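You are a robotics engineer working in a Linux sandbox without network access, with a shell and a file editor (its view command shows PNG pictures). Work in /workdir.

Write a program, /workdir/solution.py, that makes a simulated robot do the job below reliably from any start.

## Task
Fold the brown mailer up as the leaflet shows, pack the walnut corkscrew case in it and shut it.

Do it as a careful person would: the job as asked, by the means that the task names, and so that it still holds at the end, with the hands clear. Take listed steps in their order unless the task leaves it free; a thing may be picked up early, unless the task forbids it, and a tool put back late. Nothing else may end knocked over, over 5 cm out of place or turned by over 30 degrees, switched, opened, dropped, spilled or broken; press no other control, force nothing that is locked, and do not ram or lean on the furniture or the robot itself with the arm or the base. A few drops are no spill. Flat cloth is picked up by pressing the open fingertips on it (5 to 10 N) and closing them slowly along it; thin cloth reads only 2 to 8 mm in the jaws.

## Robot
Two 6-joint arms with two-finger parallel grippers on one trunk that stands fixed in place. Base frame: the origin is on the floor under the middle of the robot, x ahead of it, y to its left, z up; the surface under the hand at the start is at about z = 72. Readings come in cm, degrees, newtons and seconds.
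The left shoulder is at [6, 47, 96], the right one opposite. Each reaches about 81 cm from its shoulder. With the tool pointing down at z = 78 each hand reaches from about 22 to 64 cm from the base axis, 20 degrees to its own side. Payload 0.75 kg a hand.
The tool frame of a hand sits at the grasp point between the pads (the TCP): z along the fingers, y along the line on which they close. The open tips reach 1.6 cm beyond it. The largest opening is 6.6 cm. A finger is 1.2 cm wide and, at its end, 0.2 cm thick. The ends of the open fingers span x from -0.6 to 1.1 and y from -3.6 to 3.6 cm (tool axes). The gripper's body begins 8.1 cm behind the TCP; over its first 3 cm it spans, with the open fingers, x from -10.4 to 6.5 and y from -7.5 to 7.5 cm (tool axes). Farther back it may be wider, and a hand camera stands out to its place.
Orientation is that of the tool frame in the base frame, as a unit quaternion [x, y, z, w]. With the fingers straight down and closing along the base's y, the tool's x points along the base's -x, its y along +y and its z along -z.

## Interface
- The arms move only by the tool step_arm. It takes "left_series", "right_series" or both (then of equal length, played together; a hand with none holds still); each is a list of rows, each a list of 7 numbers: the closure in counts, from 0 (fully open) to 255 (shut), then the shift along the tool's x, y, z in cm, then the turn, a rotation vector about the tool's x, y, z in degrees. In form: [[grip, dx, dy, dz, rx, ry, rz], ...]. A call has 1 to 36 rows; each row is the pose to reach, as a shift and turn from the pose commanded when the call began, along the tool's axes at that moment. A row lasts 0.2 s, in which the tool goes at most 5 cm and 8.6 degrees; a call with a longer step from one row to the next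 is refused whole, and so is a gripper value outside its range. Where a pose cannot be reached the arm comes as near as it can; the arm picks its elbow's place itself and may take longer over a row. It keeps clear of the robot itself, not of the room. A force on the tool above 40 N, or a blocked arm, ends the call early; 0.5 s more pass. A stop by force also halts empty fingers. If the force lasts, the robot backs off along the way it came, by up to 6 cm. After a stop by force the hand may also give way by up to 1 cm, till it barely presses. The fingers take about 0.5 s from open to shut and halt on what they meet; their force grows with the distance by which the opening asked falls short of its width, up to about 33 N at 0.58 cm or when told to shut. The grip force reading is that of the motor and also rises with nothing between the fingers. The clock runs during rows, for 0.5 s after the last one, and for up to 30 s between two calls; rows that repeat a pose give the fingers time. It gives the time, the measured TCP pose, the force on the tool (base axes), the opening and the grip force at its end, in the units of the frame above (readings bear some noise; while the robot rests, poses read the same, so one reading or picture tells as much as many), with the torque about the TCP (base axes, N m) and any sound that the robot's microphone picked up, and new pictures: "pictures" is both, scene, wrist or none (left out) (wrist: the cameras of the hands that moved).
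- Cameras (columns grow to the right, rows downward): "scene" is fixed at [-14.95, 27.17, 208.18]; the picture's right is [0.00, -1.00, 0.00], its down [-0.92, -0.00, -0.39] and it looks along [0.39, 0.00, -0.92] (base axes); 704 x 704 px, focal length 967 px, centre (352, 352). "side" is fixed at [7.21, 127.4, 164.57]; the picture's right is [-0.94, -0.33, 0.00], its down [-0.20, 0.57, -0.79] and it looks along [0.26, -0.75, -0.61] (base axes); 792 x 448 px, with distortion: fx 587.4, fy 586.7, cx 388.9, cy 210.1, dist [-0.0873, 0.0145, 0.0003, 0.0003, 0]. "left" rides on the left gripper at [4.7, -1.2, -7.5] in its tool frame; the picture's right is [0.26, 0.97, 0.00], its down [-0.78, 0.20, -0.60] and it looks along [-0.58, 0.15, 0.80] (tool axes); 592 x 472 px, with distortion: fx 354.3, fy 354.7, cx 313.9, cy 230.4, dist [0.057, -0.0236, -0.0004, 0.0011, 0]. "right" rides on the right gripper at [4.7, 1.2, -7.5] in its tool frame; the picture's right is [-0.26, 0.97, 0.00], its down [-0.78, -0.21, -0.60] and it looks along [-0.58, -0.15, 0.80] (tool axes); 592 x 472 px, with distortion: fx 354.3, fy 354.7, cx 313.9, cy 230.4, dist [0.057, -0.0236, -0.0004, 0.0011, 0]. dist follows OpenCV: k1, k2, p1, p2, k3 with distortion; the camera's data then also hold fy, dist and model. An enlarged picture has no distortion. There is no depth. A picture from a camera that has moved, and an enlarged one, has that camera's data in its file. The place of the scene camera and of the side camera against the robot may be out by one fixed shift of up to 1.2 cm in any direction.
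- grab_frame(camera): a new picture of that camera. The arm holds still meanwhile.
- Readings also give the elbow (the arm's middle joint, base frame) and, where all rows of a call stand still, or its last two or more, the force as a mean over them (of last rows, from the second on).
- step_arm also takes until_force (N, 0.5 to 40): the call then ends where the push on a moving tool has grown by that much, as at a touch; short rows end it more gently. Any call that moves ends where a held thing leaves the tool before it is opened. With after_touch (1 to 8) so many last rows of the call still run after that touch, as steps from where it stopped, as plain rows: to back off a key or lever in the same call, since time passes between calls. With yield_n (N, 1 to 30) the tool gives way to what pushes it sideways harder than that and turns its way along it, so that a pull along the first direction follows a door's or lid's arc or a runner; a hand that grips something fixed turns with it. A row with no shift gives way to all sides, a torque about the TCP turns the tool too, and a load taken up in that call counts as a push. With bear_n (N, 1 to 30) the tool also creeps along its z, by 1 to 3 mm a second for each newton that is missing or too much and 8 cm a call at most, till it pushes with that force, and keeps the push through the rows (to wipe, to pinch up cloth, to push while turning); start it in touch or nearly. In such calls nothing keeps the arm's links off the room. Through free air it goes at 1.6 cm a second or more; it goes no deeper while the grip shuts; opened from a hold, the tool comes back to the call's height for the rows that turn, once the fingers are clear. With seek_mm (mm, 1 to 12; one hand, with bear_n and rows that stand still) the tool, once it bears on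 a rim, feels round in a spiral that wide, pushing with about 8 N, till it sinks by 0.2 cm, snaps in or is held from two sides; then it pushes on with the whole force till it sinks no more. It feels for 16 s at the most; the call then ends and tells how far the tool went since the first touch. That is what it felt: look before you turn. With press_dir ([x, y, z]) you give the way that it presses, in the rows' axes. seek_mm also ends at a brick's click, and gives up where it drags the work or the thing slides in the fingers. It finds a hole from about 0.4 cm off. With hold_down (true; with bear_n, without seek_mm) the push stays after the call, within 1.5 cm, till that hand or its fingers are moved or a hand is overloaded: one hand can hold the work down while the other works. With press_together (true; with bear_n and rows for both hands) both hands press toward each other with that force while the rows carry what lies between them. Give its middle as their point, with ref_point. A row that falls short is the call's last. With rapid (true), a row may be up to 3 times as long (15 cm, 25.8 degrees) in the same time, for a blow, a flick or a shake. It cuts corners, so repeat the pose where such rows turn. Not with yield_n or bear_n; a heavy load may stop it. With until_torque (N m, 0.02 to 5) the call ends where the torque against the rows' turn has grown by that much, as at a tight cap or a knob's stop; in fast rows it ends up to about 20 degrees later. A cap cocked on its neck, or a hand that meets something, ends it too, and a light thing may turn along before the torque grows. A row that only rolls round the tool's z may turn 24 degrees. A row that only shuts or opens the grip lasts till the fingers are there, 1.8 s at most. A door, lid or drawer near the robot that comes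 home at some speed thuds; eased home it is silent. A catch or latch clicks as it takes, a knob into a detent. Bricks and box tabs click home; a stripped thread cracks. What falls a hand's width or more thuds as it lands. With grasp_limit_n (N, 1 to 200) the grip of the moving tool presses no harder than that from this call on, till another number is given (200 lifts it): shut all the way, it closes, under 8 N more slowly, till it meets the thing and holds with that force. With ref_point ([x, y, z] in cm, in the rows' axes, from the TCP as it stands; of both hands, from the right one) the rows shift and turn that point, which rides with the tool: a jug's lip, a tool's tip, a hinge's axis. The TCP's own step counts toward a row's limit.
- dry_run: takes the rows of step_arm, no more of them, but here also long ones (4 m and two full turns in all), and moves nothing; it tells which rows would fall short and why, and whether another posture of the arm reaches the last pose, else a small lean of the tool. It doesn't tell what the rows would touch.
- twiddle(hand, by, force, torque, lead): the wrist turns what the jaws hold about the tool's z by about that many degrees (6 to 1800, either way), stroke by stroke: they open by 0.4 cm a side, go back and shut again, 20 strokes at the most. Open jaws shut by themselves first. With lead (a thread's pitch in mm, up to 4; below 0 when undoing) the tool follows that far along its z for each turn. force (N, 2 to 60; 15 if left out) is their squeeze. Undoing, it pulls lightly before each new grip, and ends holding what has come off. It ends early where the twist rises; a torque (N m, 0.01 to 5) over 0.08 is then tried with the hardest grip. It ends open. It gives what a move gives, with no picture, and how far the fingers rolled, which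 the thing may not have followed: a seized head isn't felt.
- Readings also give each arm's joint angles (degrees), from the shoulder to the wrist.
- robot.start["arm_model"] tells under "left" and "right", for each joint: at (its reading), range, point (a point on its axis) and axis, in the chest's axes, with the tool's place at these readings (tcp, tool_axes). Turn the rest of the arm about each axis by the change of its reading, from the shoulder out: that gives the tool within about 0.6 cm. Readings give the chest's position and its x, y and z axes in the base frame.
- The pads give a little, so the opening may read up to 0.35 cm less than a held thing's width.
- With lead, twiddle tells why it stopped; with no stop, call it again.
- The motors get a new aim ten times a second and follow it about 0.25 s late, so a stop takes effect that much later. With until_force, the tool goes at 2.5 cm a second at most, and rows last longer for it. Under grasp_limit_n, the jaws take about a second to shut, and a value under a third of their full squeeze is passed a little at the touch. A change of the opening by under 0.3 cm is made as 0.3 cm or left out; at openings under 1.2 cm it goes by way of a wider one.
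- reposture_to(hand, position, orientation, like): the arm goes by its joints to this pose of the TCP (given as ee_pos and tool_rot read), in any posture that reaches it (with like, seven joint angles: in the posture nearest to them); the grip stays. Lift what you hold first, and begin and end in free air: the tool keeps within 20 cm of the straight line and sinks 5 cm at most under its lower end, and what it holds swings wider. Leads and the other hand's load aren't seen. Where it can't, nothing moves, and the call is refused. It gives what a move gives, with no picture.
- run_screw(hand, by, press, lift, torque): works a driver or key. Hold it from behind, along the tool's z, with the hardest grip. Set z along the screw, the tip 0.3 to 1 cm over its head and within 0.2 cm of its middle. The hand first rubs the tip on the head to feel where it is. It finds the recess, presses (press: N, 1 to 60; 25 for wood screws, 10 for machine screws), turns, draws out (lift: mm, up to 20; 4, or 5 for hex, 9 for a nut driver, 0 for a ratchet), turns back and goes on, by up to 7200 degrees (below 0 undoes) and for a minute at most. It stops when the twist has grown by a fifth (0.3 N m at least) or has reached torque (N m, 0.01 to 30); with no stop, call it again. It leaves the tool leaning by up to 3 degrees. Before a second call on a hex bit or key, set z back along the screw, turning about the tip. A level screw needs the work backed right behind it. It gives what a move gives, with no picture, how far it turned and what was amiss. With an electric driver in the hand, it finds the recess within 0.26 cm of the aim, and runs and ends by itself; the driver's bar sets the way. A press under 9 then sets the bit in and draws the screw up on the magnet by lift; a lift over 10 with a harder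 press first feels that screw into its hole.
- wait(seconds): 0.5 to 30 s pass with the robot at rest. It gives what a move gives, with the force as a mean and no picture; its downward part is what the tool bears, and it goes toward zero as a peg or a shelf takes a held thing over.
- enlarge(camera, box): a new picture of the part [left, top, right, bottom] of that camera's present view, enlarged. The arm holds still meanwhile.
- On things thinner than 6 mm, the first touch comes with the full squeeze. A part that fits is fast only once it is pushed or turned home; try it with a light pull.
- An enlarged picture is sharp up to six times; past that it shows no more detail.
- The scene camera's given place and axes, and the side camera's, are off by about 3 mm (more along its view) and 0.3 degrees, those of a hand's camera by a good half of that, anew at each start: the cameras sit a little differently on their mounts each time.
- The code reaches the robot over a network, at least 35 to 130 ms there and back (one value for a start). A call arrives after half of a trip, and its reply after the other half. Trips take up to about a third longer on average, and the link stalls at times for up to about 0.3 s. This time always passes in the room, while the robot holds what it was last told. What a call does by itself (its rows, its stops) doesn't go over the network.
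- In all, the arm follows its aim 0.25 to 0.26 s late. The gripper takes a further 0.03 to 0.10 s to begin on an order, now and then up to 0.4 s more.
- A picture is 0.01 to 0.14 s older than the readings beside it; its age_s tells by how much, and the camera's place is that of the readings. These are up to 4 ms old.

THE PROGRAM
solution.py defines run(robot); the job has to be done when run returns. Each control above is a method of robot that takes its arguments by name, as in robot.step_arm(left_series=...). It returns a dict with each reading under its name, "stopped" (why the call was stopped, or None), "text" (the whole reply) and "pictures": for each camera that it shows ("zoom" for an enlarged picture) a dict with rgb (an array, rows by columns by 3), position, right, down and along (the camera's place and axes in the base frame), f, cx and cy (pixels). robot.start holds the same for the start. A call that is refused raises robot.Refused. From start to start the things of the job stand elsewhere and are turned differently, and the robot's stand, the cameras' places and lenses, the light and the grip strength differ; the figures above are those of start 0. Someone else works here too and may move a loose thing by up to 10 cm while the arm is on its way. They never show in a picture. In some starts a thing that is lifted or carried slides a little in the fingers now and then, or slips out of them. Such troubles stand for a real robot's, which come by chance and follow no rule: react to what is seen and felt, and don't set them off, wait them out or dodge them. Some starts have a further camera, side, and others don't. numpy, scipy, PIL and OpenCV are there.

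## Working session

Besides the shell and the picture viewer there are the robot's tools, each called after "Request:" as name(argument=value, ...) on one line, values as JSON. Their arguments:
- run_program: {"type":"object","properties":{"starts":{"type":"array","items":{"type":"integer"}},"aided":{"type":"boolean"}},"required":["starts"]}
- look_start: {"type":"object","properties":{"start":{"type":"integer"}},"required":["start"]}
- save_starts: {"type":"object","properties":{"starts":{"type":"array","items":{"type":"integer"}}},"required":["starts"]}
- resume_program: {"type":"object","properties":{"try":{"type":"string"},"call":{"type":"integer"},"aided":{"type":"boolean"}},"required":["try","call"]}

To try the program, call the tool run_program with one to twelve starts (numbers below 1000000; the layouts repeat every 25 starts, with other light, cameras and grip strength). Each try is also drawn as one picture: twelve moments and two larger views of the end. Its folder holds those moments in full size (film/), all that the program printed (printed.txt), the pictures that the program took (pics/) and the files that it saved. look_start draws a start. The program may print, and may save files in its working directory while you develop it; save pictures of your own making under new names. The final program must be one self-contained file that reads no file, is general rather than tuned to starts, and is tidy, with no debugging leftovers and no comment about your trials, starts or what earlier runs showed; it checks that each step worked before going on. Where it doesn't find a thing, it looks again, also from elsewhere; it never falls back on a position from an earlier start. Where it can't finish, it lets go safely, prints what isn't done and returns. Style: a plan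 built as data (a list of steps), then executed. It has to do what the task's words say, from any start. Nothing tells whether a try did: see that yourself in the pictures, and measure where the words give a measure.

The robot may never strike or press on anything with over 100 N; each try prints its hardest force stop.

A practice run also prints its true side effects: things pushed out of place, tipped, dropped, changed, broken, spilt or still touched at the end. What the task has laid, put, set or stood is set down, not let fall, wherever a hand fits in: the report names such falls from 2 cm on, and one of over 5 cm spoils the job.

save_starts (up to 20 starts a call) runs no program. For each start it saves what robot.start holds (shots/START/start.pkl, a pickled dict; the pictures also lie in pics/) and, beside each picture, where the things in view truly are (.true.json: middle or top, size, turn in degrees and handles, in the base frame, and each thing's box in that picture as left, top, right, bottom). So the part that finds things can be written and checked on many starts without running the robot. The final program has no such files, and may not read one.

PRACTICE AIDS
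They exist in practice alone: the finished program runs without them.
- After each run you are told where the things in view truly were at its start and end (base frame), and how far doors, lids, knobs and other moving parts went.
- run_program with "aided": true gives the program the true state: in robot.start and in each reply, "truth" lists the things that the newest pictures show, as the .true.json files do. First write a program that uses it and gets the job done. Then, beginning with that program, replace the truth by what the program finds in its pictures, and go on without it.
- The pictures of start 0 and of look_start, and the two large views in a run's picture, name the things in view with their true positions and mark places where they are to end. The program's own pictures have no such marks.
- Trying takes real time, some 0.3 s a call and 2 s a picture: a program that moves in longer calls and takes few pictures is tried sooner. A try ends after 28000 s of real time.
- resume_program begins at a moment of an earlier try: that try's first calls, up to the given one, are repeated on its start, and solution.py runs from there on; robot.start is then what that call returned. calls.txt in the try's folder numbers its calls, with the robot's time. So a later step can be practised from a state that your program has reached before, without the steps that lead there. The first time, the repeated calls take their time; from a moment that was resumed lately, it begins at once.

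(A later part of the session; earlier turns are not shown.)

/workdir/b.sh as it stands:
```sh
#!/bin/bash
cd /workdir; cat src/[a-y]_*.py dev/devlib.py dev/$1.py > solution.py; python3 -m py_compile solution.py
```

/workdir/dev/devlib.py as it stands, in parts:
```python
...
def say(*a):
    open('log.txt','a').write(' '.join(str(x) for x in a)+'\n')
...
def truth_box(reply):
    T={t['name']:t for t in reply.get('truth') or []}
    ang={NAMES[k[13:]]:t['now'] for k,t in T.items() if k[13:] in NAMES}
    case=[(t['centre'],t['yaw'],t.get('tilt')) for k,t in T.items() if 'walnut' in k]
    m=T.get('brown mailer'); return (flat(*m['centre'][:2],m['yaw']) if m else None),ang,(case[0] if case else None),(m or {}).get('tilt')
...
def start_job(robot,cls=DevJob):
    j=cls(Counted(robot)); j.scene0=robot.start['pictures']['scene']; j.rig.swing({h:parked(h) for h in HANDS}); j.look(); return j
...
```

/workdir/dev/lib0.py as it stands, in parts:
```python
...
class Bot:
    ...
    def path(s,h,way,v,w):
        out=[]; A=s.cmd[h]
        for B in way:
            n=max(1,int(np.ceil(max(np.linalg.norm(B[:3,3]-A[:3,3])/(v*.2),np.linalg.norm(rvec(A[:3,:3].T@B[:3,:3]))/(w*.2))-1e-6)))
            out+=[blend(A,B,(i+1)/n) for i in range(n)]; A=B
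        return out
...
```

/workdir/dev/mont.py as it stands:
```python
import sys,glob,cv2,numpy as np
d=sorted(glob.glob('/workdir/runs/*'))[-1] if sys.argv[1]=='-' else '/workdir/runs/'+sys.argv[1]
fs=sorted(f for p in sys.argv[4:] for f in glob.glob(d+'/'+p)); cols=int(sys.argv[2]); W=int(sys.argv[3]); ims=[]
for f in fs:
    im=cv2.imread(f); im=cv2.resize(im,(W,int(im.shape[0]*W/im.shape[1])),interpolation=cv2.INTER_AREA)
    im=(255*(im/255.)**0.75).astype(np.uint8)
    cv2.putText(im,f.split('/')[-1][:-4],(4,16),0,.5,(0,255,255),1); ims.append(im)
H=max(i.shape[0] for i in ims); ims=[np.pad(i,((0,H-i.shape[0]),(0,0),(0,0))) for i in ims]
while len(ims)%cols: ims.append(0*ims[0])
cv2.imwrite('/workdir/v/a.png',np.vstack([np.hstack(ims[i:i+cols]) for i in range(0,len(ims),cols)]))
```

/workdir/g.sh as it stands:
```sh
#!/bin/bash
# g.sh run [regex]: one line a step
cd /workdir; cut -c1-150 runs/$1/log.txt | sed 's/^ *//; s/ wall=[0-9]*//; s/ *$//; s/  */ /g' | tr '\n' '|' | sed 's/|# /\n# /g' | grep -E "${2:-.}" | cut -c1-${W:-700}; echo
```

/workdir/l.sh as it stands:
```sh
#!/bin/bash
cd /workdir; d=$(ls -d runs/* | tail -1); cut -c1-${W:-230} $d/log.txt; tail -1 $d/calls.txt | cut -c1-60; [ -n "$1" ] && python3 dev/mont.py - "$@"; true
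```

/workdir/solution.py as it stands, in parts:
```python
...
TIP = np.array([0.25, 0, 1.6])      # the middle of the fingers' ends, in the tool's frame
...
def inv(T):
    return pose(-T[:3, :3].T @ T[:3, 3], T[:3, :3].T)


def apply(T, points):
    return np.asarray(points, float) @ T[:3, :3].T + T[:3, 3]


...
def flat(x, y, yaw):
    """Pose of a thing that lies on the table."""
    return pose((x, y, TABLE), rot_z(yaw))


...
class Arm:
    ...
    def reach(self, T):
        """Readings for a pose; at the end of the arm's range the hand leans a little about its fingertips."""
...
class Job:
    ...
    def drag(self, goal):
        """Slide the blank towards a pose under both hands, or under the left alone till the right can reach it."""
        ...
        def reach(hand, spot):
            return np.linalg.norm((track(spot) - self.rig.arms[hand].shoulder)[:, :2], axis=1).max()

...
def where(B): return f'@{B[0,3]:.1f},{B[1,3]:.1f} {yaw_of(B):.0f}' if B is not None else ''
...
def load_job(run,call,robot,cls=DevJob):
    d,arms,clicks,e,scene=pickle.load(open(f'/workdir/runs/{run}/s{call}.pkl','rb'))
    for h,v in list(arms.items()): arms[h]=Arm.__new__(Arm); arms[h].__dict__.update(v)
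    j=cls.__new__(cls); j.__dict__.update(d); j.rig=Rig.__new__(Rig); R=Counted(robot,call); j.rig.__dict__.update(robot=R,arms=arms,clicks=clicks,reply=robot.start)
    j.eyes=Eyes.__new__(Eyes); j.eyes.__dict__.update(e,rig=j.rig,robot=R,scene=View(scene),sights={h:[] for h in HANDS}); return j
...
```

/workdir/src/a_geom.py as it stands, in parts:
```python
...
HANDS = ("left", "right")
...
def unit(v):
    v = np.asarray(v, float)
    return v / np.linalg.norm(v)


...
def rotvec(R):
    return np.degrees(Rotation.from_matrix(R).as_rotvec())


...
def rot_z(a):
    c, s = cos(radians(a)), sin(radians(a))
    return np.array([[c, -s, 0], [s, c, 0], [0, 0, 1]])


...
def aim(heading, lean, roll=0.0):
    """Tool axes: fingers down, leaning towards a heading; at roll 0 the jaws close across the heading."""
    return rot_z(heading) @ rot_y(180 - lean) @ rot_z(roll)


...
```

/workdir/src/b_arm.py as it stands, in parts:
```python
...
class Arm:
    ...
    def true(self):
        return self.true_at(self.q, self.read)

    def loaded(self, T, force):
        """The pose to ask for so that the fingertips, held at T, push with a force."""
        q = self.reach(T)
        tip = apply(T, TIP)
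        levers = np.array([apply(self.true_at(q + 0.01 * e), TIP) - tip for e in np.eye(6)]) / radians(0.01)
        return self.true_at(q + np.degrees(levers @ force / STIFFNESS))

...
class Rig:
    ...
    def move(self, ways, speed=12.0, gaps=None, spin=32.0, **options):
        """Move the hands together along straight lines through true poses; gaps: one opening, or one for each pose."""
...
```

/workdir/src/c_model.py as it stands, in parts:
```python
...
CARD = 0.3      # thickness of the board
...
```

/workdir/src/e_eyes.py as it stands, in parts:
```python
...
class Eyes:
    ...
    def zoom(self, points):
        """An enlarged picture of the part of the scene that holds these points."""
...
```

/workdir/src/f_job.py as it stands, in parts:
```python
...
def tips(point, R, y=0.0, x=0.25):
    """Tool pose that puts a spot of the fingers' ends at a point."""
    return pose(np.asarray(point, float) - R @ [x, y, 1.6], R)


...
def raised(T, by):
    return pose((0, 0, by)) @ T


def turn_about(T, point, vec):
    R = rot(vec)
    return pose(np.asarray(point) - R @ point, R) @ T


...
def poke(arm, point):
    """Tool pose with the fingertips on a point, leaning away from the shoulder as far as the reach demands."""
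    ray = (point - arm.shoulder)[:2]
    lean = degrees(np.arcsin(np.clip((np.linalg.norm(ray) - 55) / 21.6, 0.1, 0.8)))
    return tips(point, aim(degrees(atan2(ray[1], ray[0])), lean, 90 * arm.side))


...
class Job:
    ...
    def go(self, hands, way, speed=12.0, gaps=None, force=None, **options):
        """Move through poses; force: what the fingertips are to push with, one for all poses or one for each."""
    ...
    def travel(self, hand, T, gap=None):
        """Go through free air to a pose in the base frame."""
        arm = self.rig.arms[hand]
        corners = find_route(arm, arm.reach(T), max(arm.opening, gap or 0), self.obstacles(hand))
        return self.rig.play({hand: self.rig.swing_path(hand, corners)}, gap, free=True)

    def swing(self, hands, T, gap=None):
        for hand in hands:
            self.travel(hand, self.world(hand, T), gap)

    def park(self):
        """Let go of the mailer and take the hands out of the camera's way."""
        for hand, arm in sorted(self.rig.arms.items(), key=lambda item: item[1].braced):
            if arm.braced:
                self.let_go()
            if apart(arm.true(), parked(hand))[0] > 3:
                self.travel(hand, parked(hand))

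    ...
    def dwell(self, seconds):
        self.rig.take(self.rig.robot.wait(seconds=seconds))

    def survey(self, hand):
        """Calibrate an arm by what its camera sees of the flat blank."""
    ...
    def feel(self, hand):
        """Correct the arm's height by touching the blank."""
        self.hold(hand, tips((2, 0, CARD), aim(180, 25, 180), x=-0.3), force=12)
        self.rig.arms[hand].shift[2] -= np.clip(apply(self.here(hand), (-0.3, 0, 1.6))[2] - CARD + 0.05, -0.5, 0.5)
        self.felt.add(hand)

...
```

```bash
cd /workdir && cat > /tmp/t.py <<'EOF'
import sys,pickle; sys.path.insert(0,'/workdir')
import solution as S
from solution import *
np.set_printoptions(precision=1,suppress=True)
class R: pass
for call in (61,73,100,136):
    r=R(); r.start=None; r.Refused=KeyError
    j=load_job('061_start9',call,r)
    def rub(ways,gap,press,check=None):
        for h,w in ways.items():
            a=j.rig.arms[h]
            print(call,h,'spot',apply(inv(j.box),apply(w[0],TIP)),apply(w[0],TIP),apply(w[-1],TIP),'q',a.reach(w[0]),a.reach(w[-1]))
    j.rub=rub; print(where(j.box)); j.drag(flat(35.2,5.5,-86))
EOF
python3 /tmp/t.py; ls runs/061_start9/film; sed -n 73,88p runs/061_start9/calls.txt | cut -c1-150
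```

```text
@38.0,5.4 -19
61 left spot [-5.  12.5  0.3] [37.3 18.9 72.3] [44.2 15.5 72.3] q [ 42.6  34.5 107.3  -0.4  32.9  87.1] [40.2 44.2 86.6 -0.4 44.  87.2]
61 right spot [11.  -3.   0.3] [47.5 -1.  72.3] [37.4 -5.7 72.3] q [46.5 55.7 64.6  2.6 40.6 87.3] [51.3 45.3 84.   2.4 44.8 87.5]
@36.7,4.5 -54
73 left spot [-5.   2.   0.3] [35.3  9.7 72.3] [36.8 10.6 72.3] q [52.3 41.3 92.7 -0.3 40.8 87. ] [50.2 41.6 92.  -0.4 41.1 87. ]
73 right spot [16.  -3.   0.3] [ 43.8 -10.2  72.3] [ 33.3 -10.7  72.3] q [42.7 46.7 81.   2.4 46.3 87.3] [ 51.5  36.6 102.5   2.4  34.9  87.3]
@37.7,5.0 -58
100 left spot [-5.   2.   0.3] [36.7 10.3 72.3] [36.8 10.6 72.3] q [50.5 41.8 91.6 -0.3 41.3 87. ] [50.2 41.6 92.  -0.4 41.1 87. ]
100 right spot [16.  -3.   0.3] [ 43.6 -10.1  72.3] [ 33.3 -10.7  72.3] q [42.9 46.5 81.4  2.4 46.1 87.3] [ 51.5  36.6 102.5   2.4  34.9  87.3]
@37.1,4.9 -65
136 left spot [-5.   2.   0.3] [36.8 10.3 72.3] [36.8 10.6 72.3] q [50.5 41.9 91.4 -0.4 41.4 87. ] [50.2 41.6 92.  -0.4 41.1 87. ]
136 right spot [16.  -3.   0.3] [ 41.2 -10.8  72.3] [ 33.3 -10.7  72.3] q [44.2 43.3 88.2  2.4 42.6 87.3] [ 51.5  36.6 102.5   2.4  34.9  87.3]
00_0s.png
01_18s.png
02_32s.png
03_46s.png
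04_66s.png
05_83s.png
06_106s.png
07_126s.png
08_149s.png
09_171s.png
10_205s.png
11_236s.png
73 100.5 s wait
74 103.1 s step_arm
75 105.9 s step_arm
76 107.1 s step_arm
77 111.6 s step_arm
78 112.7 s step_arm
79 114.1 s step_arm
80 116.7 s step_arm
81 119.7 s step_arm
82 122.2 s step_arm
83 124.8 s step_arm
84 125.6 s reposture_to
85 126.3 s reposture_to
86 126.4 s grab_frame
87 126.6 s enlarge
88 127.8 s wait
```

View /workdir/runs/061_start9/film.png

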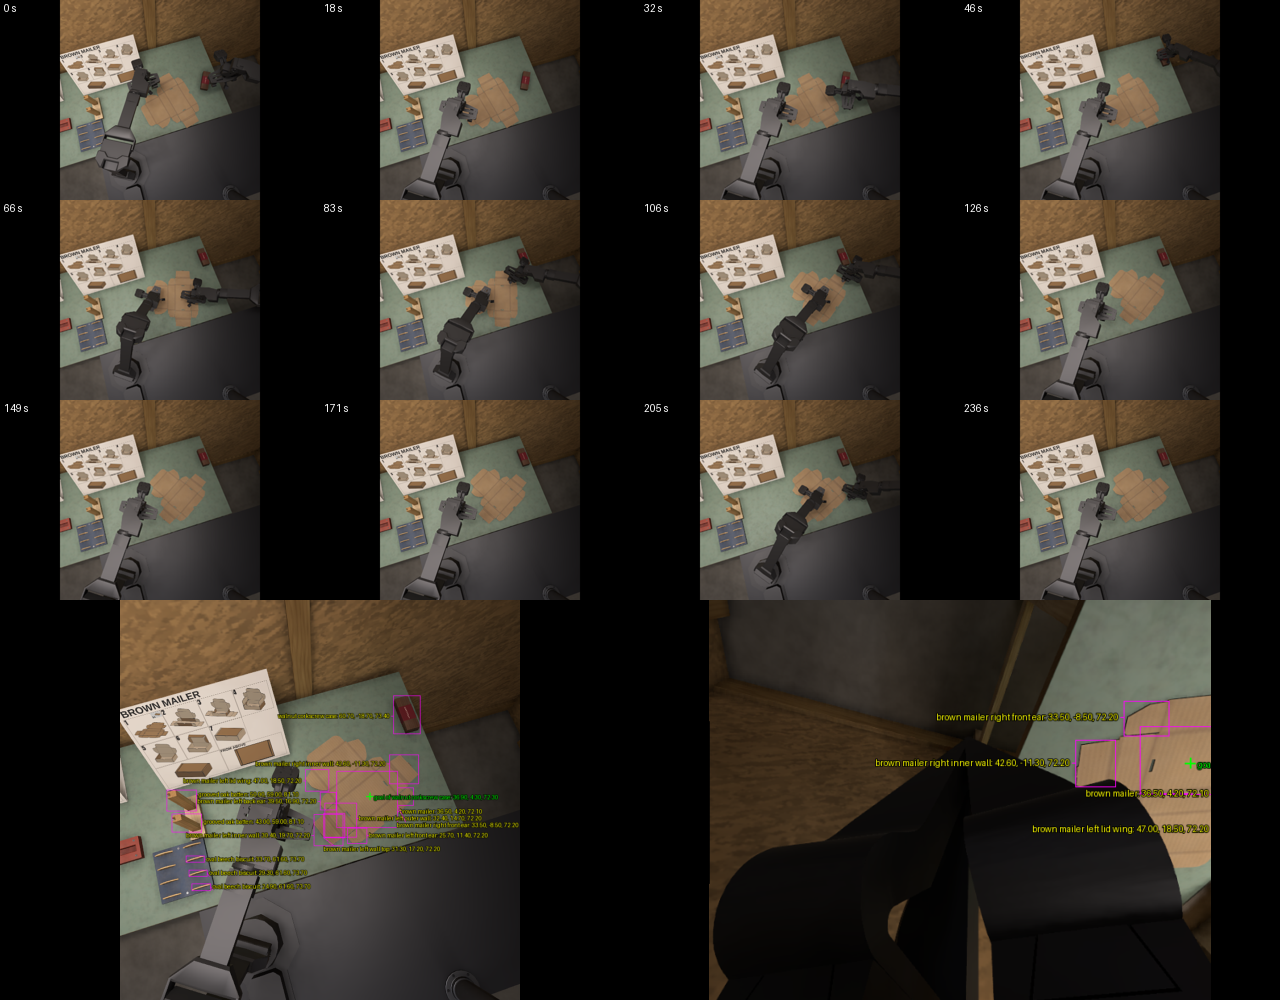

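```bash
cd /workdir && for s in 1 6 10 13 17 22; do echo "== $s $(head -1 runs/061_start$s/log.txt | cut -c1-80)"; ./g.sh 061_start$s "rubbed" | sed 's/rubbed [^|]*|rubbed [^|]*|rubbed/../; s/# [a-z]* the \([a-z]*\).* call=/\1 /; s/ g0.0//g' | cut -c1-150; done; cat dev/fric.py | head -12
```

```text
== 1     =>  @35.9,11.2 -110  ([45.2, -14.8, 73.4], 155.0, 0)
mailer 49|.. L(-1.2 1.3 0.7) F11 R(-0.6 0.4 0.8) F7 @35.2,6.0 -96|=> @35.1,5.8 -96
mailer 61|.. L(-1.2 2.1 0.8) F14 R(-1.2 -0.9 0.7) F6 @35.4,4.9 -88|=> @35.3,4.8 -87

== 6     =>  @36.1,21.1 -90  ([56.8, -0.1, 73.4], -151.0, 0)
case 37|.. R(-0.3 1.0 1.8) F24 @36.1,21.1 -90|=> @36.1,21.1 -90 ([53.2, -3.2, 73.4], -151.0, 0)
mailer 59|.. L(-0.5 1.5 0.7) F13 R(-1.2 0.1 1.1) F9 @36.1,7.9 -87|=> @36.1,8.0 -87

== 10     =>  @28.2,-6.7 -71  ([61.0, -13.0, 73.4], -160.0, 0)
mailer 37|.. L(0.3 0.1 0.9) F25 R(0.2 0.7 0.6) F14 @34.9,5.1 -84|=> @34.9,5.1 -84
mailer 152|.. L(-0.1 11.3 -1.0) F12 R(9.2 11.1 -1.0) F11 @35.1,5.7 -86|=> @35.2,5.7 -86

== 13     =>  @34.7,7.7 -81  ([55.5, -11.3, 73.4], 104.0, 0)
case 37|.. R(-0.0 0.6 1.4) F21 @34.7,7.7 -81|=> @34.7,7.7 -81 ([54.5, -11.8, 73.4], 103.0, 0)
mailer 88|.. L(1.7 11.2 -7.2) F15 R(13.5 4.3 -7.3) F19 @35.7,5.9 -85|=> @35.7,5.9 -85

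== 17     =>  @40.1,27.0 -83  ([50.1, 1.7, 73.4], 177.0, 0)
case 35|.. R(0.1 1.3 1.6) F21 @40.1,27.0 -83|=> @40.1,27.0 -83 ([49.4, 0.2, 73.4], 180.0, 0)
case 45|.. R(-0.1 1.1 1.5) F19 @40.1,27.0 -83|=> @40.1,27.0 -83 ([48.8, -0.4, 73.4], 180.0, 0)
mailer 67|.. L(0.5 -0.2 0.5) F13 @36.9,14.4 -75|=> @36.9,14.4 -75
mailer 77|.. L(0.1 0.7 0.4) F12 R(1.0 0.9 1.0) F31 @35.6,7.5 -84|=> @35.6,7.5 -84
mailer 163|.. L(-0.6 8.2 -7.3) F25 R(12.1 3.2 -7.4) F24 @35.4,7.0 -86|=> @35.4,6.9 -86

== 22     =>  @30.2,14.0 -95  ([43.4, -14.2, 73.4], 23.0, 0)
mailer 49|.. L(0.3 0.6 0.6) F15 R(0.3 1.0 0.7) F17 @35.0,5.8 -87|=> @35.0,5.8 -87

import pickle,glob,numpy as np
np.set_printoptions(precision=2,suppress=True,linewidth=200)
for f in sorted(glob.glob('runs/*/fric.pkl')):
  D=pickle.load(open(f,'rb'))
  for h in('left','right'):
    d=[x for x in D if x[0]==h]; print(f,h)
    for p in range(6):
        s=[x for x in d[6*p:6*p+6] if x[4]%2==1 or x[4]==0]; E=np.array([x[1]-x[2] for x in d[6*p:6*p+6]]); G=np.array([x[3] for x in d[6*p:6*p+6]])
        up=np.array([np.median(E[G[:,j]>.9,j]) for j in range(6)]); dn=np.array([np.median(E[G[:,j]<-.9,j]) for j in range(6)])
        print(np.round(s[0][1]).astype(int),'lag',(dn-up)/2,'sag',(dn+up)/2)
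```

```bash
cd /workdir && cat > dev/e32.py <<'EOF'
def run(robot):
    j=start_job(robot); j.marks=False; j.survey('left'); j.feel('left'); j.park()
    a=j.rig.arms['left']; sgn=1
    for name,gap,lean,roll,press in (('shut6r90',0,6,-90,7),('shut0',0,0,0,7),('open0',6.6,0,0,7),('g1',1.2,0,0,7),('g1 l20 r0',1.2,20,0,7),('g1 l20 r180',1.2,-20,0,7),('g1 l20 r90',1.2,20,-90,7),('g1 l-20 r90',1.2,-12,-90,7),('open 3N',6.6,0,0,3),('open 14N',6.6,0,0,14)):
        out=[]
        for d in ((4,-4,0),(-4,4,0),(4,4,0),(-4,-4,0)):
            B=j.D@truth_box(j.rig.robot.wait(seconds=0.5))[0]; j.box=B
            p=apply(B,(0,3,CARD)); d=np.array(d,float); R=aim(-45,lean,roll)
            low=min(((x,y) for x in(-.3,.85) for y in(-gap/2-.1,gap/2+.1)),key=lambda c:(R@[*c,0])[2]); dz=-(R@[low[0]-.25,low[1],0])[2]
            way=[tips(p+s*d+[0,0,dz],R) for s in np.linspace(0,1,4)]
            if not out: j.travel('left',raised(way[0],2),gap)
            j.rig.move({'left':raised(way[0],0.6)},9,free=True)
            j.rig.move({'left':[a.loaded(way[0],np.array([0,0,-press]))]*2},4); t0=apply(a.true(),TIP); f0=a.force
            j.rig.move({'left':[a.loaded(T,press*(0.5*unit(d)-[0,0,1])) for T in way]},5); t1=apply(a.true(),TIP)
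            B1=j.D@truth_box(j.rig.reply)[0]; m=apply(B1,(0,3,CARD))-p
            out.append(f'{(t1-t0)@unit(d):.1f}/{m@unit(d):.1f} F{a.force@unit(d):.0f},{a.force[2]:.0f}')
            j.rig.move({'left':[raised(a.true(),z) for z in(-.3,1,2)]},7)
        say(name,' | '.join(out))
EOF
./b.sh e32
```

```text
(no output)
```

Request:
run_program(starts=[22], aided=true)

```text
start 22: the program ran to its end; ended at 313 s after 231 calls; force stops 0; side effects: none; picture: runs/062_start22/film.png
truly, at the start (base frame, cm): brown mailer middle [30.2, 14.0, 72.1], turned -95.0 degrees; walnut corkscrew case middle [43.4, -14.2, 73.4], turned 23.0 degrees; brown mailer inside top [30.6, 13.9, 72.3], turned -95.0 degrees; brown mailer left back ear middle [38.6, 23.9, 72.1], turned to 0.0 degrees (shut 90.0, open 0.0); brown mailer left lid wing middle [46.1, 21.9, 72.1], turned to 0.0 degrees (shut 90.0, open 0.0); brown mailer left wall top middle [31.5, 27.9, 72.1], turned to -0.0 degrees (shut 90.0, open 0.0); brown mailer left outer wall middle [31.2, 25.2, 72.1], turned to -0.0 degrees (shut 90.0, open 0.0); brown mailer left inner wall middle [31.8, 30.5, 72.1], turned to 0.0 degrees (shut 90.0, open 0.0); brown mailer back wall middle [37.7, 13.3, 72.1], turned to -0.0 degrees (shut 90.0, open 0.0); brown mailer lid middle [45.1, 12.6, 72.1], turned to -0.0 degrees (shut 90.0, open 0.0); brown mailer right inner wall middle [28.6, -2.6, 72.1], turned to 0.0 degrees (shut 90.0, open 0.0); mailer leaflet middle [60.6, 43.2, 85.3], turned -86.0 degrees; brown mailer right wall top middle [28.8, 0.1, 72.1], turned to 0.0 degrees (shut 90.0, open 0.0); brown mailer left front ear middle [23.8, 25.3, 72.1], turned to -0.0 degrees (shut 90.0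, open 0.0); brown mailer tuck flap middle [52.0, 11.9, 72.1], turned to 0.0 degrees (shut 90.0, open 0.0); brown mailer right back ear middle [36.5, 2.6, 72.1], turned to 0.0 degrees (shut 90.0, open 0.0)
truly, at the end (base frame, cm): brown mailer middle [34.0, 4.2, 72.1], turned -97.0 degrees; walnut corkscrew case middle [45.4, -17.3, 73.4], turned 19.0 degrees; brown mailer inside top [34.4, 4.1, 72.3], turned -97.0 degrees; brown mailer back wall middle [41.5, 3.3, 72.2], turned to 0.1 degrees (shut 90.0, open 0.0); brown mailer front wall middle [26.5, 5.1, 72.2], turned to 0.4 degrees (shut 90.0, open 0.0); brown mailer right back ear middle [40.1, -7.3, 72.2], turned to 0.5 degrees (shut 90.0, open 0.0); brown mailer right outer wall middle [32.6, -7.0, 72.2], turned to 0.0 degrees (shut 90.0, open 0.0); brown mailer left back ear middle [42.6, 13.9, 72.2], turned to 0.9 degrees (shut 90.0, open 0.0); brown mailer lid middle [48.8, 2.4, 72.2], turned to -0.2 degrees (shut 90.0, open 0.0); brown mailer left outer wall middle [35.3, 15.3, 72.2], turned to 0.7 degrees (shut 90.0, open 0.0); brown mailer right wall top middle [32.3, -9.7, 72.2], turned to 0.2 degrees (shut 90.0, open 0.0); brown mailer left wall top middle [35.6, 18.1, 72.2], turned to 0.0 degrees (shut 90.0, open 0.0); brown mailer right front ear middle [25.4, -5.6, 72.2], turned to 0.3 degrees (shut 90.0, open 0.0); brown mailer right lid wing middle [47.8, -7.0, 72.2], turned to 0.3 degrees (shut 90.0, open 0.0); brown mailer left front ear middle [27.9, 15.7, 72.2], turned to 0.0 degrees (shut 90.0, open 0.0); brown mailer left lid wing middle [50.0, 11.7, 72.2], turned to 0.3 degrees (shut 90.0, open 0.0)
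truly, parts that move: brown mailer left back ear turns from 90 (shut) to 0 (open) degrees: 0 at the start, 0 to 0.9 on the way, 0.9 at the end; brown mailer left lid wing turns from 90 (shut) to 0 (open) degrees: 0 at the start, 0 to 0.3 on the way, 0.3 at the end; brown mailer left wall top turns from 90 (shut) to 0 (open) degrees: -0 at the start, -0 to -0 on the way, 0 at the end; brown mailer left outer wall turns from 90 (shut) to 0 (open) degrees: -0 at the start, -0 to 1.2 on the way, 0.7 at the end; brown mailer left inner wall turns from 90 (shut) to 0 (open) degrees: 0 at the start, 0 to 0 on the way, 0 at the end; brown mailer back wall turns from 90 (shut) to 0 (open) degrees: -0 at the start, -0 to 0.2 on the way, 0.1 at the end; brown mailer lid turns from 90 (shut) to 0 (open) degrees: -0 at the start, -0.2 to -0 on the way, -0.2 at the end; brown mailer right inner wall turns from 90 (shut) to 0 (open) degrees: 0 at the start, 0 to 0.1 on the way, 0.1 at the end
```

```bash
cd /workdir && ./l.sh
```

```text
    =>  @30.2,14.0 -95  ([43.4, -14.2, 73.4], 23.0, 0)
    =>  @30.2,14.0 -95  
    held L(-0.2 0.1 0.1) g6.6 F22  @30.2,14.0 -95 
shut6r90 5.9/4.4 F-14,10 | 5.7/4.4 F-12,5 | 6.5/3.7 F-1,1 | 5.6/4.6 F-5,11
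shut0 5.8/4.9 F-15,10 | 5.9/4.2 F-13,-2 | 5.9/4.4 F-4,2 | 5.6/5.2 F-6,11
open0 6.1/4.5 F-14,8 | 5.9/4.0 F-14,0 | 6.2/4.5 F-3,-0 | 5.3/4.8 F-5,4
g1 6.0/5.1 F-17,12 | 5.9/4.2 F-13,-1 | 6.5/4.6 F-3,-1 | 5.6/5.3 F-7,12
g1 l20 r0 5.9/4.3 F-14,9 | 5.7/4.1 F-12,2 | 6.1/3.9 F-3,0 | 5.4/4.0 F-7,13
g1 l20 r180 6.3/5.3 F-11,9 | 5.8/4.4 F-20,2 | 6.5/4.4 F-4,3 | 5.6/4.2 F-7,14
g1 l20 r90 5.9/5.1 F-14,8 | 5.8/4.2 F-13,2 | 6.2/5.2 F-3,1 | 5.1/4.6 F-7,12
g1 l-20 r90 6.3/4.3 F-11,6 | 5.8/4.1 F-19,-2 | 7.3/5.2 F-1,1 | 6.0/5.9 F-6,12
open 3N 5.7/2.7 F-22,7 | 5.8/2.2 F-16,-5 | 6.2/2.2 F-1,-5 | 5.7/3.6 F-4,6
open 14N 6.5/4.6 F-25,21 | 6.3/5.3 F-18,5 | 7.4/6.6 F-4,10 | 6.5/6.0 F-10,21
231 312.9 s step_arm
```

```bash
cd /workdir && python3 -c "
import cv2,numpy as np
ims=[cv2.imread(f'runs/061_start9/film/{n}.png') for n in ('04_66s','06_106s','10_205s')]
print(ims[0].shape)
cv2.imwrite('v/a.png',np.hstack([cv2.resize(i[230:430,380:580],None,fx=2,fy=2,interpolation=cv2.INTER_CUBIC) for i in ims]))"; sed -n 124,136p runs/061_start9/calls.txt | tr '\n' ' '
```

```text
(400, 640, 3)
124 194.3 s wait 125 197.0 s step_arm 126 199.8 s step_arm 127 200.9 s step_arm 128 205.3 s step_arm 129 206.1 s step_arm 130 207.2 s step_arm 131 209.6 s step_arm 132 212.2 s step_arm 133 214.7 s step_arm 134 214.8 s grab_frame 135 215.0 s enlarge 136 216.2 s wait 
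```

View /workdir/v/a.png

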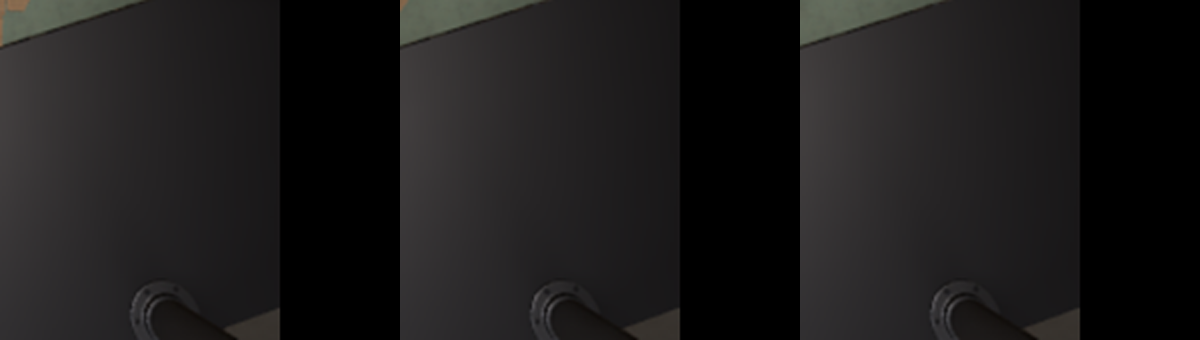

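```bash
cd /workdir && cat > dev/e33.py <<'EOF'
def run(robot):
    j=load_job('061_start9',100,robot); j.marks=False; del j.__dict__['aimed'] if hasattr(j,'aimed') else None
    for h,a in j.rig.arms.items(): say(h,a.offset,a.shift)
    for spots,pl,pr,turn in (({'left':(-5,2,CARD),'right':(16,-3,CARD)},7,7,-20),({'left':(-5,2,CARD),'right':(16,0,CARD)},7,14,-20),({'left':(-11,0,CARD),'right':(11,0,CARD)},14,14,20),({'left':(-11,0,CARD),'right':(11,0,CARD)},14,14,-25)):
        c=apply(j.box,(0,0,0)); poses=[turn_about(j.box,apply(j.box,spots['left']) if spots['left'][0]==-5 else c,(0,0,turn*s)) for s in np.linspace(0,1,7)]
        ways={h:[poke(j.rig.arms[h],apply(B,p)) for B in poses] for h,p in spots.items()}; P={'left':pl,'right':pr}
        for h in HANDS: j.travel(h,raised(ways[h][0],4),0)
        j.rig.move({h:raised(w[0],.6) for h,w in ways.items()},9,free=True)
        j.rig.move({h:[j.rig.arms[h].loaded(w[0],np.array([0,0,-P[h]]))]*2 for h,w in ways.items()},4)
        j.n+=1; z=j.eyes.zoom(apply(j.box,[(10,-7,0),(20,7,4)])); cv2.imwrite(f'{j.n}z.png',z.rgb[:,:,::-1])
        for k in (2,4,6):
            j.rig.move({h:[j.rig.arms[h].loaded(w[i],P[h]*(.5*(lambda s:s/(np.linalg.norm(s)+.1))(apply(w[i],TIP)-apply(w[i-1],TIP))-[0,0,1])) for i in (k-1,k)] for h,w in ways.items()},5)
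            B=j.D@truth_box(j.rig.reply)[0]
            say('  ',where(B),*[apply(inv(B),apply(j.rig.arms[h].true(),TIP)) for h in HANDS],j.rig.arms['right'].force)
        j.rig.move({h:[raised(j.rig.arms[h].true(),z) for z in(-.3,1,4)] for h in HANDS},7); j.box=j.D@truth_box(j.rig.reply)[0]; say(where(j.box))
EOF
sed -i 's/; del j.__dict__.*$//' dev/e33.py; ./b.sh e33
```

```text
(no output)
```

Request:
resume_program(try="061_start9", call=100, aided=true)

```text
start 9: the program ran to its end; ended at 194 s after 36 calls; force stops 1, the hardest at 40 N; side effects: none; picture: runs/063_start9/film.png
truly, at the start (base frame, cm): brown mailer middle [37.6, 7.9, 72.1], turned 12.0 degrees; walnut corkscrew case middle [44.0, -13.7, 73.4], turned -29.0 degrees; brown mailer inside top [37.5, 8.3, 72.3], turned 12.0 degrees; brown mailer right lid wing middle [43.7, 24.6, 72.1], turned to 0.0 degrees (shut 90.0, open 0.0); brown mailer lid middle [34.5, 22.5, 72.1], turned to -0.0 degrees (shut 90.0, open 0.0); brown mailer tuck flap middle [33.1, 29.4, 72.1], turned to 0.0 degrees (shut 90.0, open 0.0); brown mailer right back ear middle [46.5, 17.4, 72.1], turned to 0.0 degrees (shut 90.0, open 0.0); brown mailer back wall middle [36.0, 15.3, 72.1], turned to -0.0 degrees (shut 90.0, open 0.0); brown mailer left front ear middle [28.7, -1.6, 72.1], turned to -0.0 degrees (shut 90.0, open 0.0); brown mailer right outer wall middle [48.6, 10.2, 72.1], turned to -0.0 degrees (shut 90.0, open 0.0); brown mailer right wall top middle [51.3, 10.8, 72.1], turned to 0.0 degrees (shut 90.0, open 0.0); brown mailer front wall middle [39.2, 0.5, 72.1], turned to 0.0 degrees (shut 90.0, open 0.0); brown mailer left lid wing middle [25.3, 20.7, 72.1],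 turned to 0.0 degrees (shut 90.0, open 0.0); brown mailer right inner wall middle [53.9, 11.4, 72.1], turned to 0.0 degrees (shut 90.0, open 0.0); brown mailer left back ear middle [25.6, 12.9, 72.1], turned to 0.0 degrees (shut 90.0, open 0.0); brown mailer left outer wall middle [26.6, 5.5, 72.1], turned to -0.0 degrees (shut 90.0, open 0.0)
truly, at the end (base frame, cm): brown mailer middle [37.2, 3.5, 72.2], turned -68.0 degrees; walnut corkscrew case middle [60.7, -18.7, 73.4], turned 0.0 degrees; brown mailer inside top [37.6, 3.6, 72.3], turned -68.0 degrees; brown mailer right outer wall middle [41.5, -6.9, 72.1], turned to -0.0 degrees (shut 90.0, open 0.0); brown mailer left outer wall middle [32.9, 13.9, 72.2], turned to -0.0 degrees (shut 90.0, open 0.0); brown mailer left wall top middle [31.9, 16.4, 72.2], turned to 0.7 degrees (shut 90.0, open 0.0); brown mailer right wall top middle [42.5, -9.5, 72.2], turned to 1.1 degrees (shut 90.0, open 0.0); brown mailer left inner wall middle [30.9, 18.9, 72.2], turned to -0.0 degrees (shut 90.0, open 0.0); brown mailer right inner wall middle [43.5, -11.9, 72.2], turned to 0.2 degrees (shut 90.0, open 0.0); brown mailer right front ear middle [34.4, -9.2, 72.2], turned to 0.2 degrees (shut 90.0, open 0.0); brown mailer left back ear middle [40.0, 16.2, 72.2], turned to 0.4 degrees (shut 90.0, open 0.0); brown mailer left front ear middle [26.3, 10.6, 72.2], turned to 0.1 degrees (shut 90.0, open 0.0); brown mailer right back ear middle [48.1, -3.6, 72.2], turned to 0.4 degrees (shut 90.0, open 0.0); brown mailer front wall middle [30.2, 0.6, 72.2], turned to 0.2 degrees (shut 90.0, open 0.0); brown mailer back wall middle [44.2, 6.3, 72.2], turned to 0.0 degrees (shut 90.0, open 0.0); brown mailer left lid wing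 middle [47.6, 17.9, 72.2], turned to 0.4 degrees (shut 90.0, open 0.0)
truly, parts that move: brown mailer right lid wing turns from 90 (shut) to 0 (open) degrees: 0 at the start, 0 to 0.4 on the way, 0.4 at the end; brown mailer lid turns from 90 (shut) to 0 (open) degrees: -0 at the start, -0 to 0.1 on the way, -0 at the end; brown mailer tuck flap turns from 90 (shut) to 0 (open) degrees: 0 at the start, 0 to 0.3 on the way, 0.3 at the end; brown mailer right back ear turns from 90 (shut) to 0 (open) degrees: 0 at the start, 0 to 0.4 on the way, 0.4 at the end; brown mailer back wall turns from 90 (shut) to 0 (open) degrees: -0 at the start, -0.1 to 0.1 on the way, 0 at the end; brown mailer left front ear turns from 90 (shut) to 0 (open) degrees: -0 at the start, -0 to 0.1 on the way, 0.1 at the end; brown mailer right outer wall turns from 90 (shut) to 0 (open) degrees: -0 at the start, -0.1 to 0.2 on the way, -0 at the end; brown mailer right wall top turns from 90 (shut) to 0 (open) degrees: 0 at the start, -0.3 to 1.2 on the way, 1.1 at the end
```

```bash
cd /workdir && ./l.sh 4 350 '*z.png'
```

```text
left [-0.76  0.29 -0.66  0.39 -0.12  2.69] [-0.48  0.62 -0.04]
right [ 0.73  0.2  -0.04 -2.26  0.    1.77] [0.34 1.01 0.06]
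   @37.6,4.9 -60 [-5.    1.87  0.35] [15.1  -5.5   0.06] [ 4.8  4.5 -0.2]
   @37.6,4.9 -60 [-5.    1.87  0.36] [14.92 -7.51  0.02] [12.4  8.7 -2.9]
   @37.6,4.9 -60 [-5.    1.87  0.36] [13.94 -9.71  0.03] [12.4  6.8 -2.8]
@37.6,4.9 -60
   @37.2,4.8 -62 [-5.08  2.26  0.35] [16.09 -2.04  0.3 ] [13.8  8.1  7. ]
   @36.9,4.7 -65 [-5.15  2.21  0.38] [15.81 -3.29  0.31] [14.1  6.9  5.7]
   @36.7,4.6 -66 [-5.23  2.29  0.37] [15.25 -4.81  0.31] [14.2  6.5  7.3]
@36.7,4.7 -66
   @36.9,4.7 -61 [-11.45  -0.45   0.36] [11.03  0.3   0.31] [-13.4 -11.5  18.9]
   @37.0,4.6 -54 [-11.53  -1.18   0.37] [10.99  0.33  0.29] [-13.1 -12.   18.6]
   @37.2,4.8 -48 [-11.6   -1.59   0.37] [11.    0.32  0.29] [-9.1 -9.4 17.1]
@37.2,4.8 -48
   @37.0,4.5 -54 [-11.24   0.18   0.35] [10.96 -0.62  0.29] [14.4 13.5  8.5]
   @37.2,4.4 -60 [-11.28   0.36   0.35] [10.95 -1.24  0.31] [14.5 10.4  7.2]
   @37.4,4.3 -67 [-11.4    0.44   0.34] [10.84 -1.65  0.29] [14.4  9.1  6.8]
@37.5,4.4 -68
136 194.0 s step_arm
```

View /workdir/v/a.png

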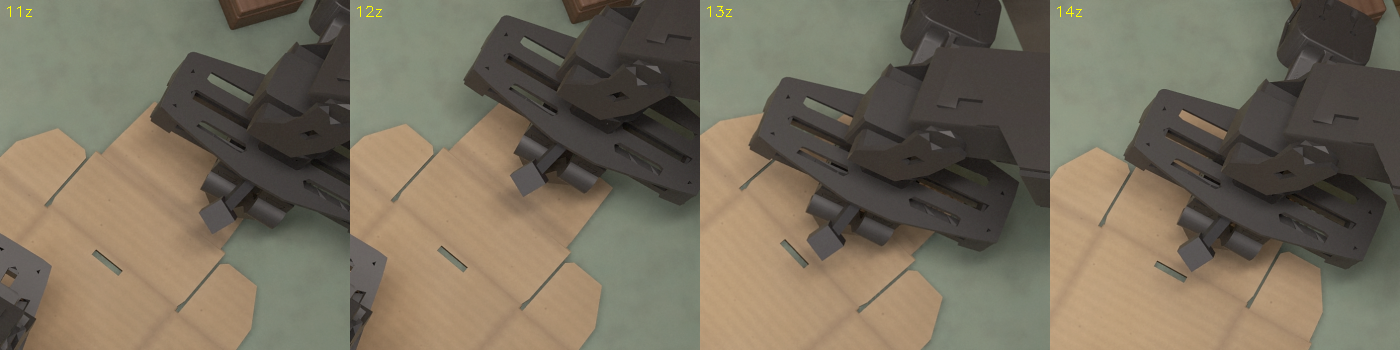

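```bash
cd /workdir && W=560 ./g.sh 061_start3 "loosen|raise the front|lift the lid"; W=520 ./g.sh 061_start10 "loosen|raise the front|raise the back" | head -6; grep -h "out of reach" runs/061_start10/log.txt | head -1
```

```text
# loosen the front wall t=110 call=77|pinched L(-0.1 -0.2 0.0) g3.7 F20 @35.6,6.1 -83|tilted L(0.1 0.4 0.1) g0.0 F14 @35.7,6.0 -83|dwelt L(-0.7 0.9 -1.5) g0.0 F14 @35.7,6.0 -83|eased L(-0.3 0.4 -0.6) g0.0 F16 @35.7,6.0 -83|opened L(-0.2 0.3 0.0) g4.7 F18 @35.7,6.0 -83|off @35.7,6.0 -83|=> @35.7,6.0 -83
# raise the front wall t=139 call=90|held R(0.5 0.2 -0.0) g6.6 F17 @35.7,6.1 -83|over L(-0.4 0.5 -0.4) g3.0 F10 H(0.6 -0.1 -0.1) @35.4,5.9 -82|dwelt L(-0.3 0.5 -0.4) g3.0 F6 H(0.6 -0.1 -0.1) @35.4,5.9 -82|off H(0.6 -0.1 -0.1) @35.4,5.9 -82|=> @35.3,5.8 -82
# lift the lid t=183 call=105|held R(-0.0 -0.2 -0.1) g6.6 F19 @35.4,6.0 -82|lifted L(-0.3 -0.1 0.1) g6.6 F23 H(-0.1 -0.2 -0.1) B=6 lid=5 @35.3,6.0 -82|rolled L(-0.4 -0.2 0.2) g6.6 F20 H(-0.1 -0.2 -0.1) B=8 lw=3 lid=7 @35.3,6.0 -82|past L(-0.4 -0.2 0.0) g6.6 F17 H(-0.1 -0.2 -0.1) B=28 lw=9 lid=13 @35.4,6.0 -82|up L(-0.1 -0.2 0.2) g6.6 F14 H(-0.1 -0.3 -0.1) B=76 lw=8 lid=10 @35.4,6.0 -82|off H(-0.1 -0.3 -0.1) B=39 @35.3,6.0 -82|=> @35.3,5.8 -82

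# loosen the front wall t=124 call=97|pinched L(-0.1 -0.1 -0.0) g4.5 F18 @34.8,5.2 -85|tilted L(-0.1 -0.0 0.0) g0.0 F15 @34.1,5.4 -84|dwelt L(-0.9 0.5 -1.5) g0.0 F13 @34.1,5.4 -84|eased L(-0.4 0.1 -0.7) g0.0 F18 @34.1,5.4 -84|opened L(-0.2 -0.1 -0.2) g5.5 F17 @34.1,5.4 -84|off @34.1,5.4 -84|=> @34.1,5.4 -84
# raise the front wall t=152 call=110|held R(0.4 0.0 -0.0) g6.6 F17 @34.0,5.3 -84|TXT left hand out of reach, approached as far as the arm can: row 3 (row 3: the arm would meet the robot's body; short by 1.5 cm and 0.0 degrees|FAIL <run_path>.Failed: a pose was out of reach|=> @33.9,5.2 -84
# raise the front wall t=181 call=124|held R(0.2 -0.0 -0.0) g6.6 F18 @34.0,5.4 -84|TXT left hand out of reach, approached as far as the arm can: row 3 (row 3: the arm would meet the robot's body; short by 1.5 cm and 0.0 degrees|FAIL <run_path>.Failed: a pose was out of reach|=> @33.7,5.0 -85
# raise the front wall t=210 call=138|held R(0.3 0.1 -0.0) g6.6 F17 @33.7,5.1 -84|TXT left hand out of reach, approached as far as the arm can: row 3 (row 3: the arm would meet the robot's body; short by 1.6 cm and 0.0 degrees|FAIL <run_path>.Failed: a pose was out of reach|=> @33.3,4.7 -85
# raise the front wall t=260 call=164|held R(0.2 -0.0 -0.0) g6.6 F19 @35.2,5.8 -86|over L(-0.3 0.4 -0.2) g3.0 F10 H(0.3 -0.2 -0.0) @35.1,5.7 -85|dwelt L(-0.2 0.5 -0.2) g3.0 F6 H(0.3 -0.2 -0.1) @35.1,5.7 -85|off H(0.3 -0.2 -0.1) @35.1,5.7 -85|=> @35.1,5.7 -85
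# raise the back wall t=351 call=198|held R(0.2 0.0 -0.0) g6.6 F19 B=37 @34.9,5.6 -85|upright L(-0.3 0.1 -0.3) g0.0 F15 H(0.2 0.0 -0.0) B=113 lid=8 @34.6,5.6 -84|over L(0.5 -1.4 0.0) g0.0 F14 H(0.2 0.0 -0.0) B=141 lbe=-8 lid=52 rbe=-8 @34.7,5.6 -84|off H(0.2 0.0 -0.0) B=87 lbe=-7 lid=25 rbe=-7 @34.8,5.6 -84|=> lbe=-7 @34.7,5.5 -84
      TXT left hand out of reach, approached as far as the arm can: row 3 (row 3: the arm would meet the robot's body; short by 1.5 cm and 0.0 degrees)
```

```bash
cd /workdir && cat dev/feas.py | head -50; for s in 060_start0 060_start15 061_start{1,3,6,10,13,17,22}; do W=250 ./g.sh $s "loosen" | sed 's/# loosen the front wall t=[0-9]* call=//; s/@[0-9.,]* -[0-9]*//g' | grep . ; done
```

```text
"""feasible places of the steps: python3 dev/feas.py 'name part' ..."""
import sys; names=sys.argv[1:]; sys.argv=sys.argv[:1]
exec(open('/workdir/dev/fake2.py').read())
import copy
f=Fake(); f.start=pickle.load(open('/workdir/shots/2/start.pkl','rb'))
j=FJ(f); J[:]=[j]; j.box=flat(34.5,4.5,-88); j.case=flat(60,-19,0); j.edge=-25; PL=[j.box]; j.rig.swing({h:parked(h) for h in HANDS})
states={}
def begin(s,name):
    TAG[:]=[name]; states[name]=(copy.deepcopy((j.box,j.angles,j.holder,j.case)),{h:copy.deepcopy(a.__dict__) for h,a in j.rig.arms.items()})
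FJ.begin=begin; plan=make_plan(j); execute(j,plan)
S.find_route=lambda arm,goal,*a:[goal]
Job.obstacles=lambda s,h:None
def play(rig,paths,gaps=None,free=False,**o):
    for h,p in paths.items():
        a=rig.arms[h]
        for i,q in enumerate(p):
            if not SW[0]:
                W['dq']=max(W['dq'],np.abs(q-a.goal).max()); least('q5',q[4])
                if i%3==0 or i==len(p)-1:
                    P=apply(a.forward(q),GRIPPER); least('plat',np.hypot(np.maximum(P[:,0]-14,0),np.maximum(P[:,2]-87,0)).min())
            a.goal=a.q=q
        a.read=a.forward(q); g=gaps.get(h) if isinstance(gaps,dict) else gaps
        if g is not None: a.gap=a.opening=float(np.ravel(g)[-1])
        if a.gap==0 and apart(a.read,j.case)[0]<3: a.gap=4.65
    SW[0]=0; return True
LE=[0]; rc=Arm.reach
def reach(a,T):
    a.leant=0; q=rc(a,T); LE[0]=max(LE[0],a.leant); return q
Arm.reach=reach
SW=[0]; sp=S.Rig.swing_path
def swing_path(r,h,c): SW[0]=1; return c
S.Rig.swing_path=swing_path; S.Rig.play=play
for step in plan:
    if step.name not in states or 'square' in step.name or not any(n in step.name for n in names): continue
    (box,ang,holder,case),arms=states[step.name]; x0,y0=box[:2,3]; yaw0=round(yaw_of(box))
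    out=[]
    for dx in (1.5,0,-1.5):
        row=''
        for dyaw in (-6,0,6):
            for dy in (4.4,2.2,0,-2.2):
                j.box=flat(x0+dx,y0+dy,yaw0+dyaw); j.angles=dict(ang); j.holder=None; j.case=case; W.update(W0); LE[0]=0
                for h,a in j.rig.arms.items(): a.__dict__.update(copy.deepcopy(arms[h])); a.braced=False; a.range=a.range+[3,-3]
                try: step.act(); c='p' if W['plat']<3.3 else 'q' if W['q5']<10 or W['dq']>18 else '#' if LE[0]==0 else str(min(9,int(LE[0])))
                except Failed as e: c='l' if 'left' in str(e) else 'r'
                row+=c
            row+='  '
        out.append(row)
    print('| '.join(out),step.name,x0,y0,yaw0)
74|pinched L(-0.1 -0.0 -0.0) g4.5 F16 |tilted L(0.8 -0.4 1.5) g4.4 F25 F=51 |dwelt L(0.1 0.1 -0.0) g4.4 F23 F=51 |eased L(-0.3 0.4 -0.5) g0.7 F16 F=23 |opened L(-0
131|pinched L(-0.2 -0.2 -0.0) g4.5 F13 |tilted L(0.8 -0.3 1.5) g4.3 F26 F=50 |dwelt L(0.0 0.2 -0.1) g4.3 F24 F=50 |eased L(-0.3 0.4 -0.6) g0.4 F10 F=21 |opened L(0
89|pinched L(-0.1 0.0 -0.1) g4.5 F16 |tilted L(0.7 -0.4 1.5) g4.4 F26 F=51 |dwelt L(-0.1 0.1 -0.1) g4.4 F25 F=51 |eased L(-0.5 0.3 -0.8) g0.0 F18 F=23 |opened L(-0
77|pinched L(-0.1 -0.2 0.0) g3.7 F20 |tilted L(0.1 0.4 0.1) g0.0 F14 |dwelt L(-0.7 0.9 -1.5) g0.0 F14 |eased L(-0.3 0.4 -0.6) g0.0 F16 |opened L(-0.2 0.3 0.0) g4.7
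119|pinched L(0.0 -0.1 0.0) g4.5 F17 |tilted L(0.8 -0.3 1.4) g4.4 F26 F=51 |dwelt L(0.1 0.1 -0.1) g4.4 F25 F=51 |eased L(-0.2 0.4 -0.5) g0.0 F12 F=21 |opened L(0.0
97|pinched L(-0.1 -0.1 -0.0) g4.5 F18 |tilted L(-0.1 -0.0 0.0) g0.0 F15 |dwelt L(-0.9 0.5 -1.5) g0.0 F13 |eased L(-0.4 0.1 -0.7) g0.0 F18 |opened L(-0.2 -0.1 -0.2)
75|pinched L(0.0 -0.1 -0.0) g4.5 F16 |tilted L(0.8 -0.5 1.4) g4.5 F29 F=50 |dwelt L(0.1 -0.0 -0.1) g4.5 F28 F=51 |eased L(-0.1 0.3 -0.4) g0.8 F7 F=23 |opened L(0.0
137|pinched L(-0.1 -0.2 -0.0) g4.6 F18 |tilted L(0.0 0.0 -0.1) g0.0 F13 F=5 |dwelt L(-0.7 0.6 -1.6) g0.0 F10 F=5 |eased L(-0.4 0.2 -0.6) g0.0 F15 F=5 |opened L(-0.
150|pinched L(-0.2 -0.2 -0.1) g4.5 F17 |tilted L(0.6 -0.5 1.3) g4.4 F28 F=58 |dwelt L(-0.1 0.0 -0.1) g4.4 F23 F=58 |eased L(0.2 0.3 0.5) g3.0 F8 F=41 |opened L(0.0
109|pinched L(-0.1 -0.0 -0.1) g4.5 F15 |tilted L(0.8 -0.4 1.5) g4.4 F28 F=51 |dwelt L(0.0 0.1 -0.1) g4.4 F26 F=51 |eased L(-0.4 0.4 -0.6) g0.7 F17 F=24 |opened L(-
```

```bash
cd /workdir && cat > dev/e34.py <<'EOF'
def run(robot):
    st=os.getcwd().split('start')[-1]; call={'3':77,'10':97,'22':109}[st]
    j=load_job('061_start'+st,call,robot); j.marks=False; hand='left'; hands=(hand,); arm=j.rig.arms[hand]; first=True
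    crease,outward,span,roll=(4.5,-5.15),-90,4.8,90; wide,along=6.2,rot_z(outward)[:,0]
    def pinned(angle,gap,inside=0.0): return tips(np.r_[crease,CARD]-inside*along,aim(outward+180,-angle,roll),np.sign(roll)*(gap/2+0.2))
    for force in (10,16):
      out=[]
      for low in (0.5,1.5,2.5,3.5,4.5,5.5):
        press=(0,0,-force); T=pinned(-low,wide,0.75)
        if first: j.swing(hands,raised(T,3),wide); first=False
        j.go(hands,raised(T,0.5),9,wide,free=True,grasp_limit_n=200)
        j.go(hands,T,3,force=(0,0,-5))
        j.go(hands,[pinned(-low,span-0.35)]*5,3,0,force=press,grasp_limit_n=20); g0=arm.gap
        E=inv(j.box@pinned(-low,4.45))@arm.true()
        j.go(hands,[pinned(a,4.45) for a in (0,3,6)],6,force=press); j.dwell(1); g1=arm.gap
        B,ang,_,_=truth_box(j.rig.reply)
        out.append(f"{low}: {g0:.1f}>{g1:.1f} F{ang.get('front',-9):.0f} r{rotvec(E[:3,:3])[0]:.1f}")
        j.go(hands,pinned(0,4.45),6,force=(0,0,-5))
        j.go(hands,[raised(pinned(0,wide,.75),1.5)]*2,4,wide,grasp_limit_n=200); j.box=j.D@truth_box(j.rig.reply)[0]
      say(force,' | '.join(out))
EOF
./b.sh e34
```

```text
(no output)
```

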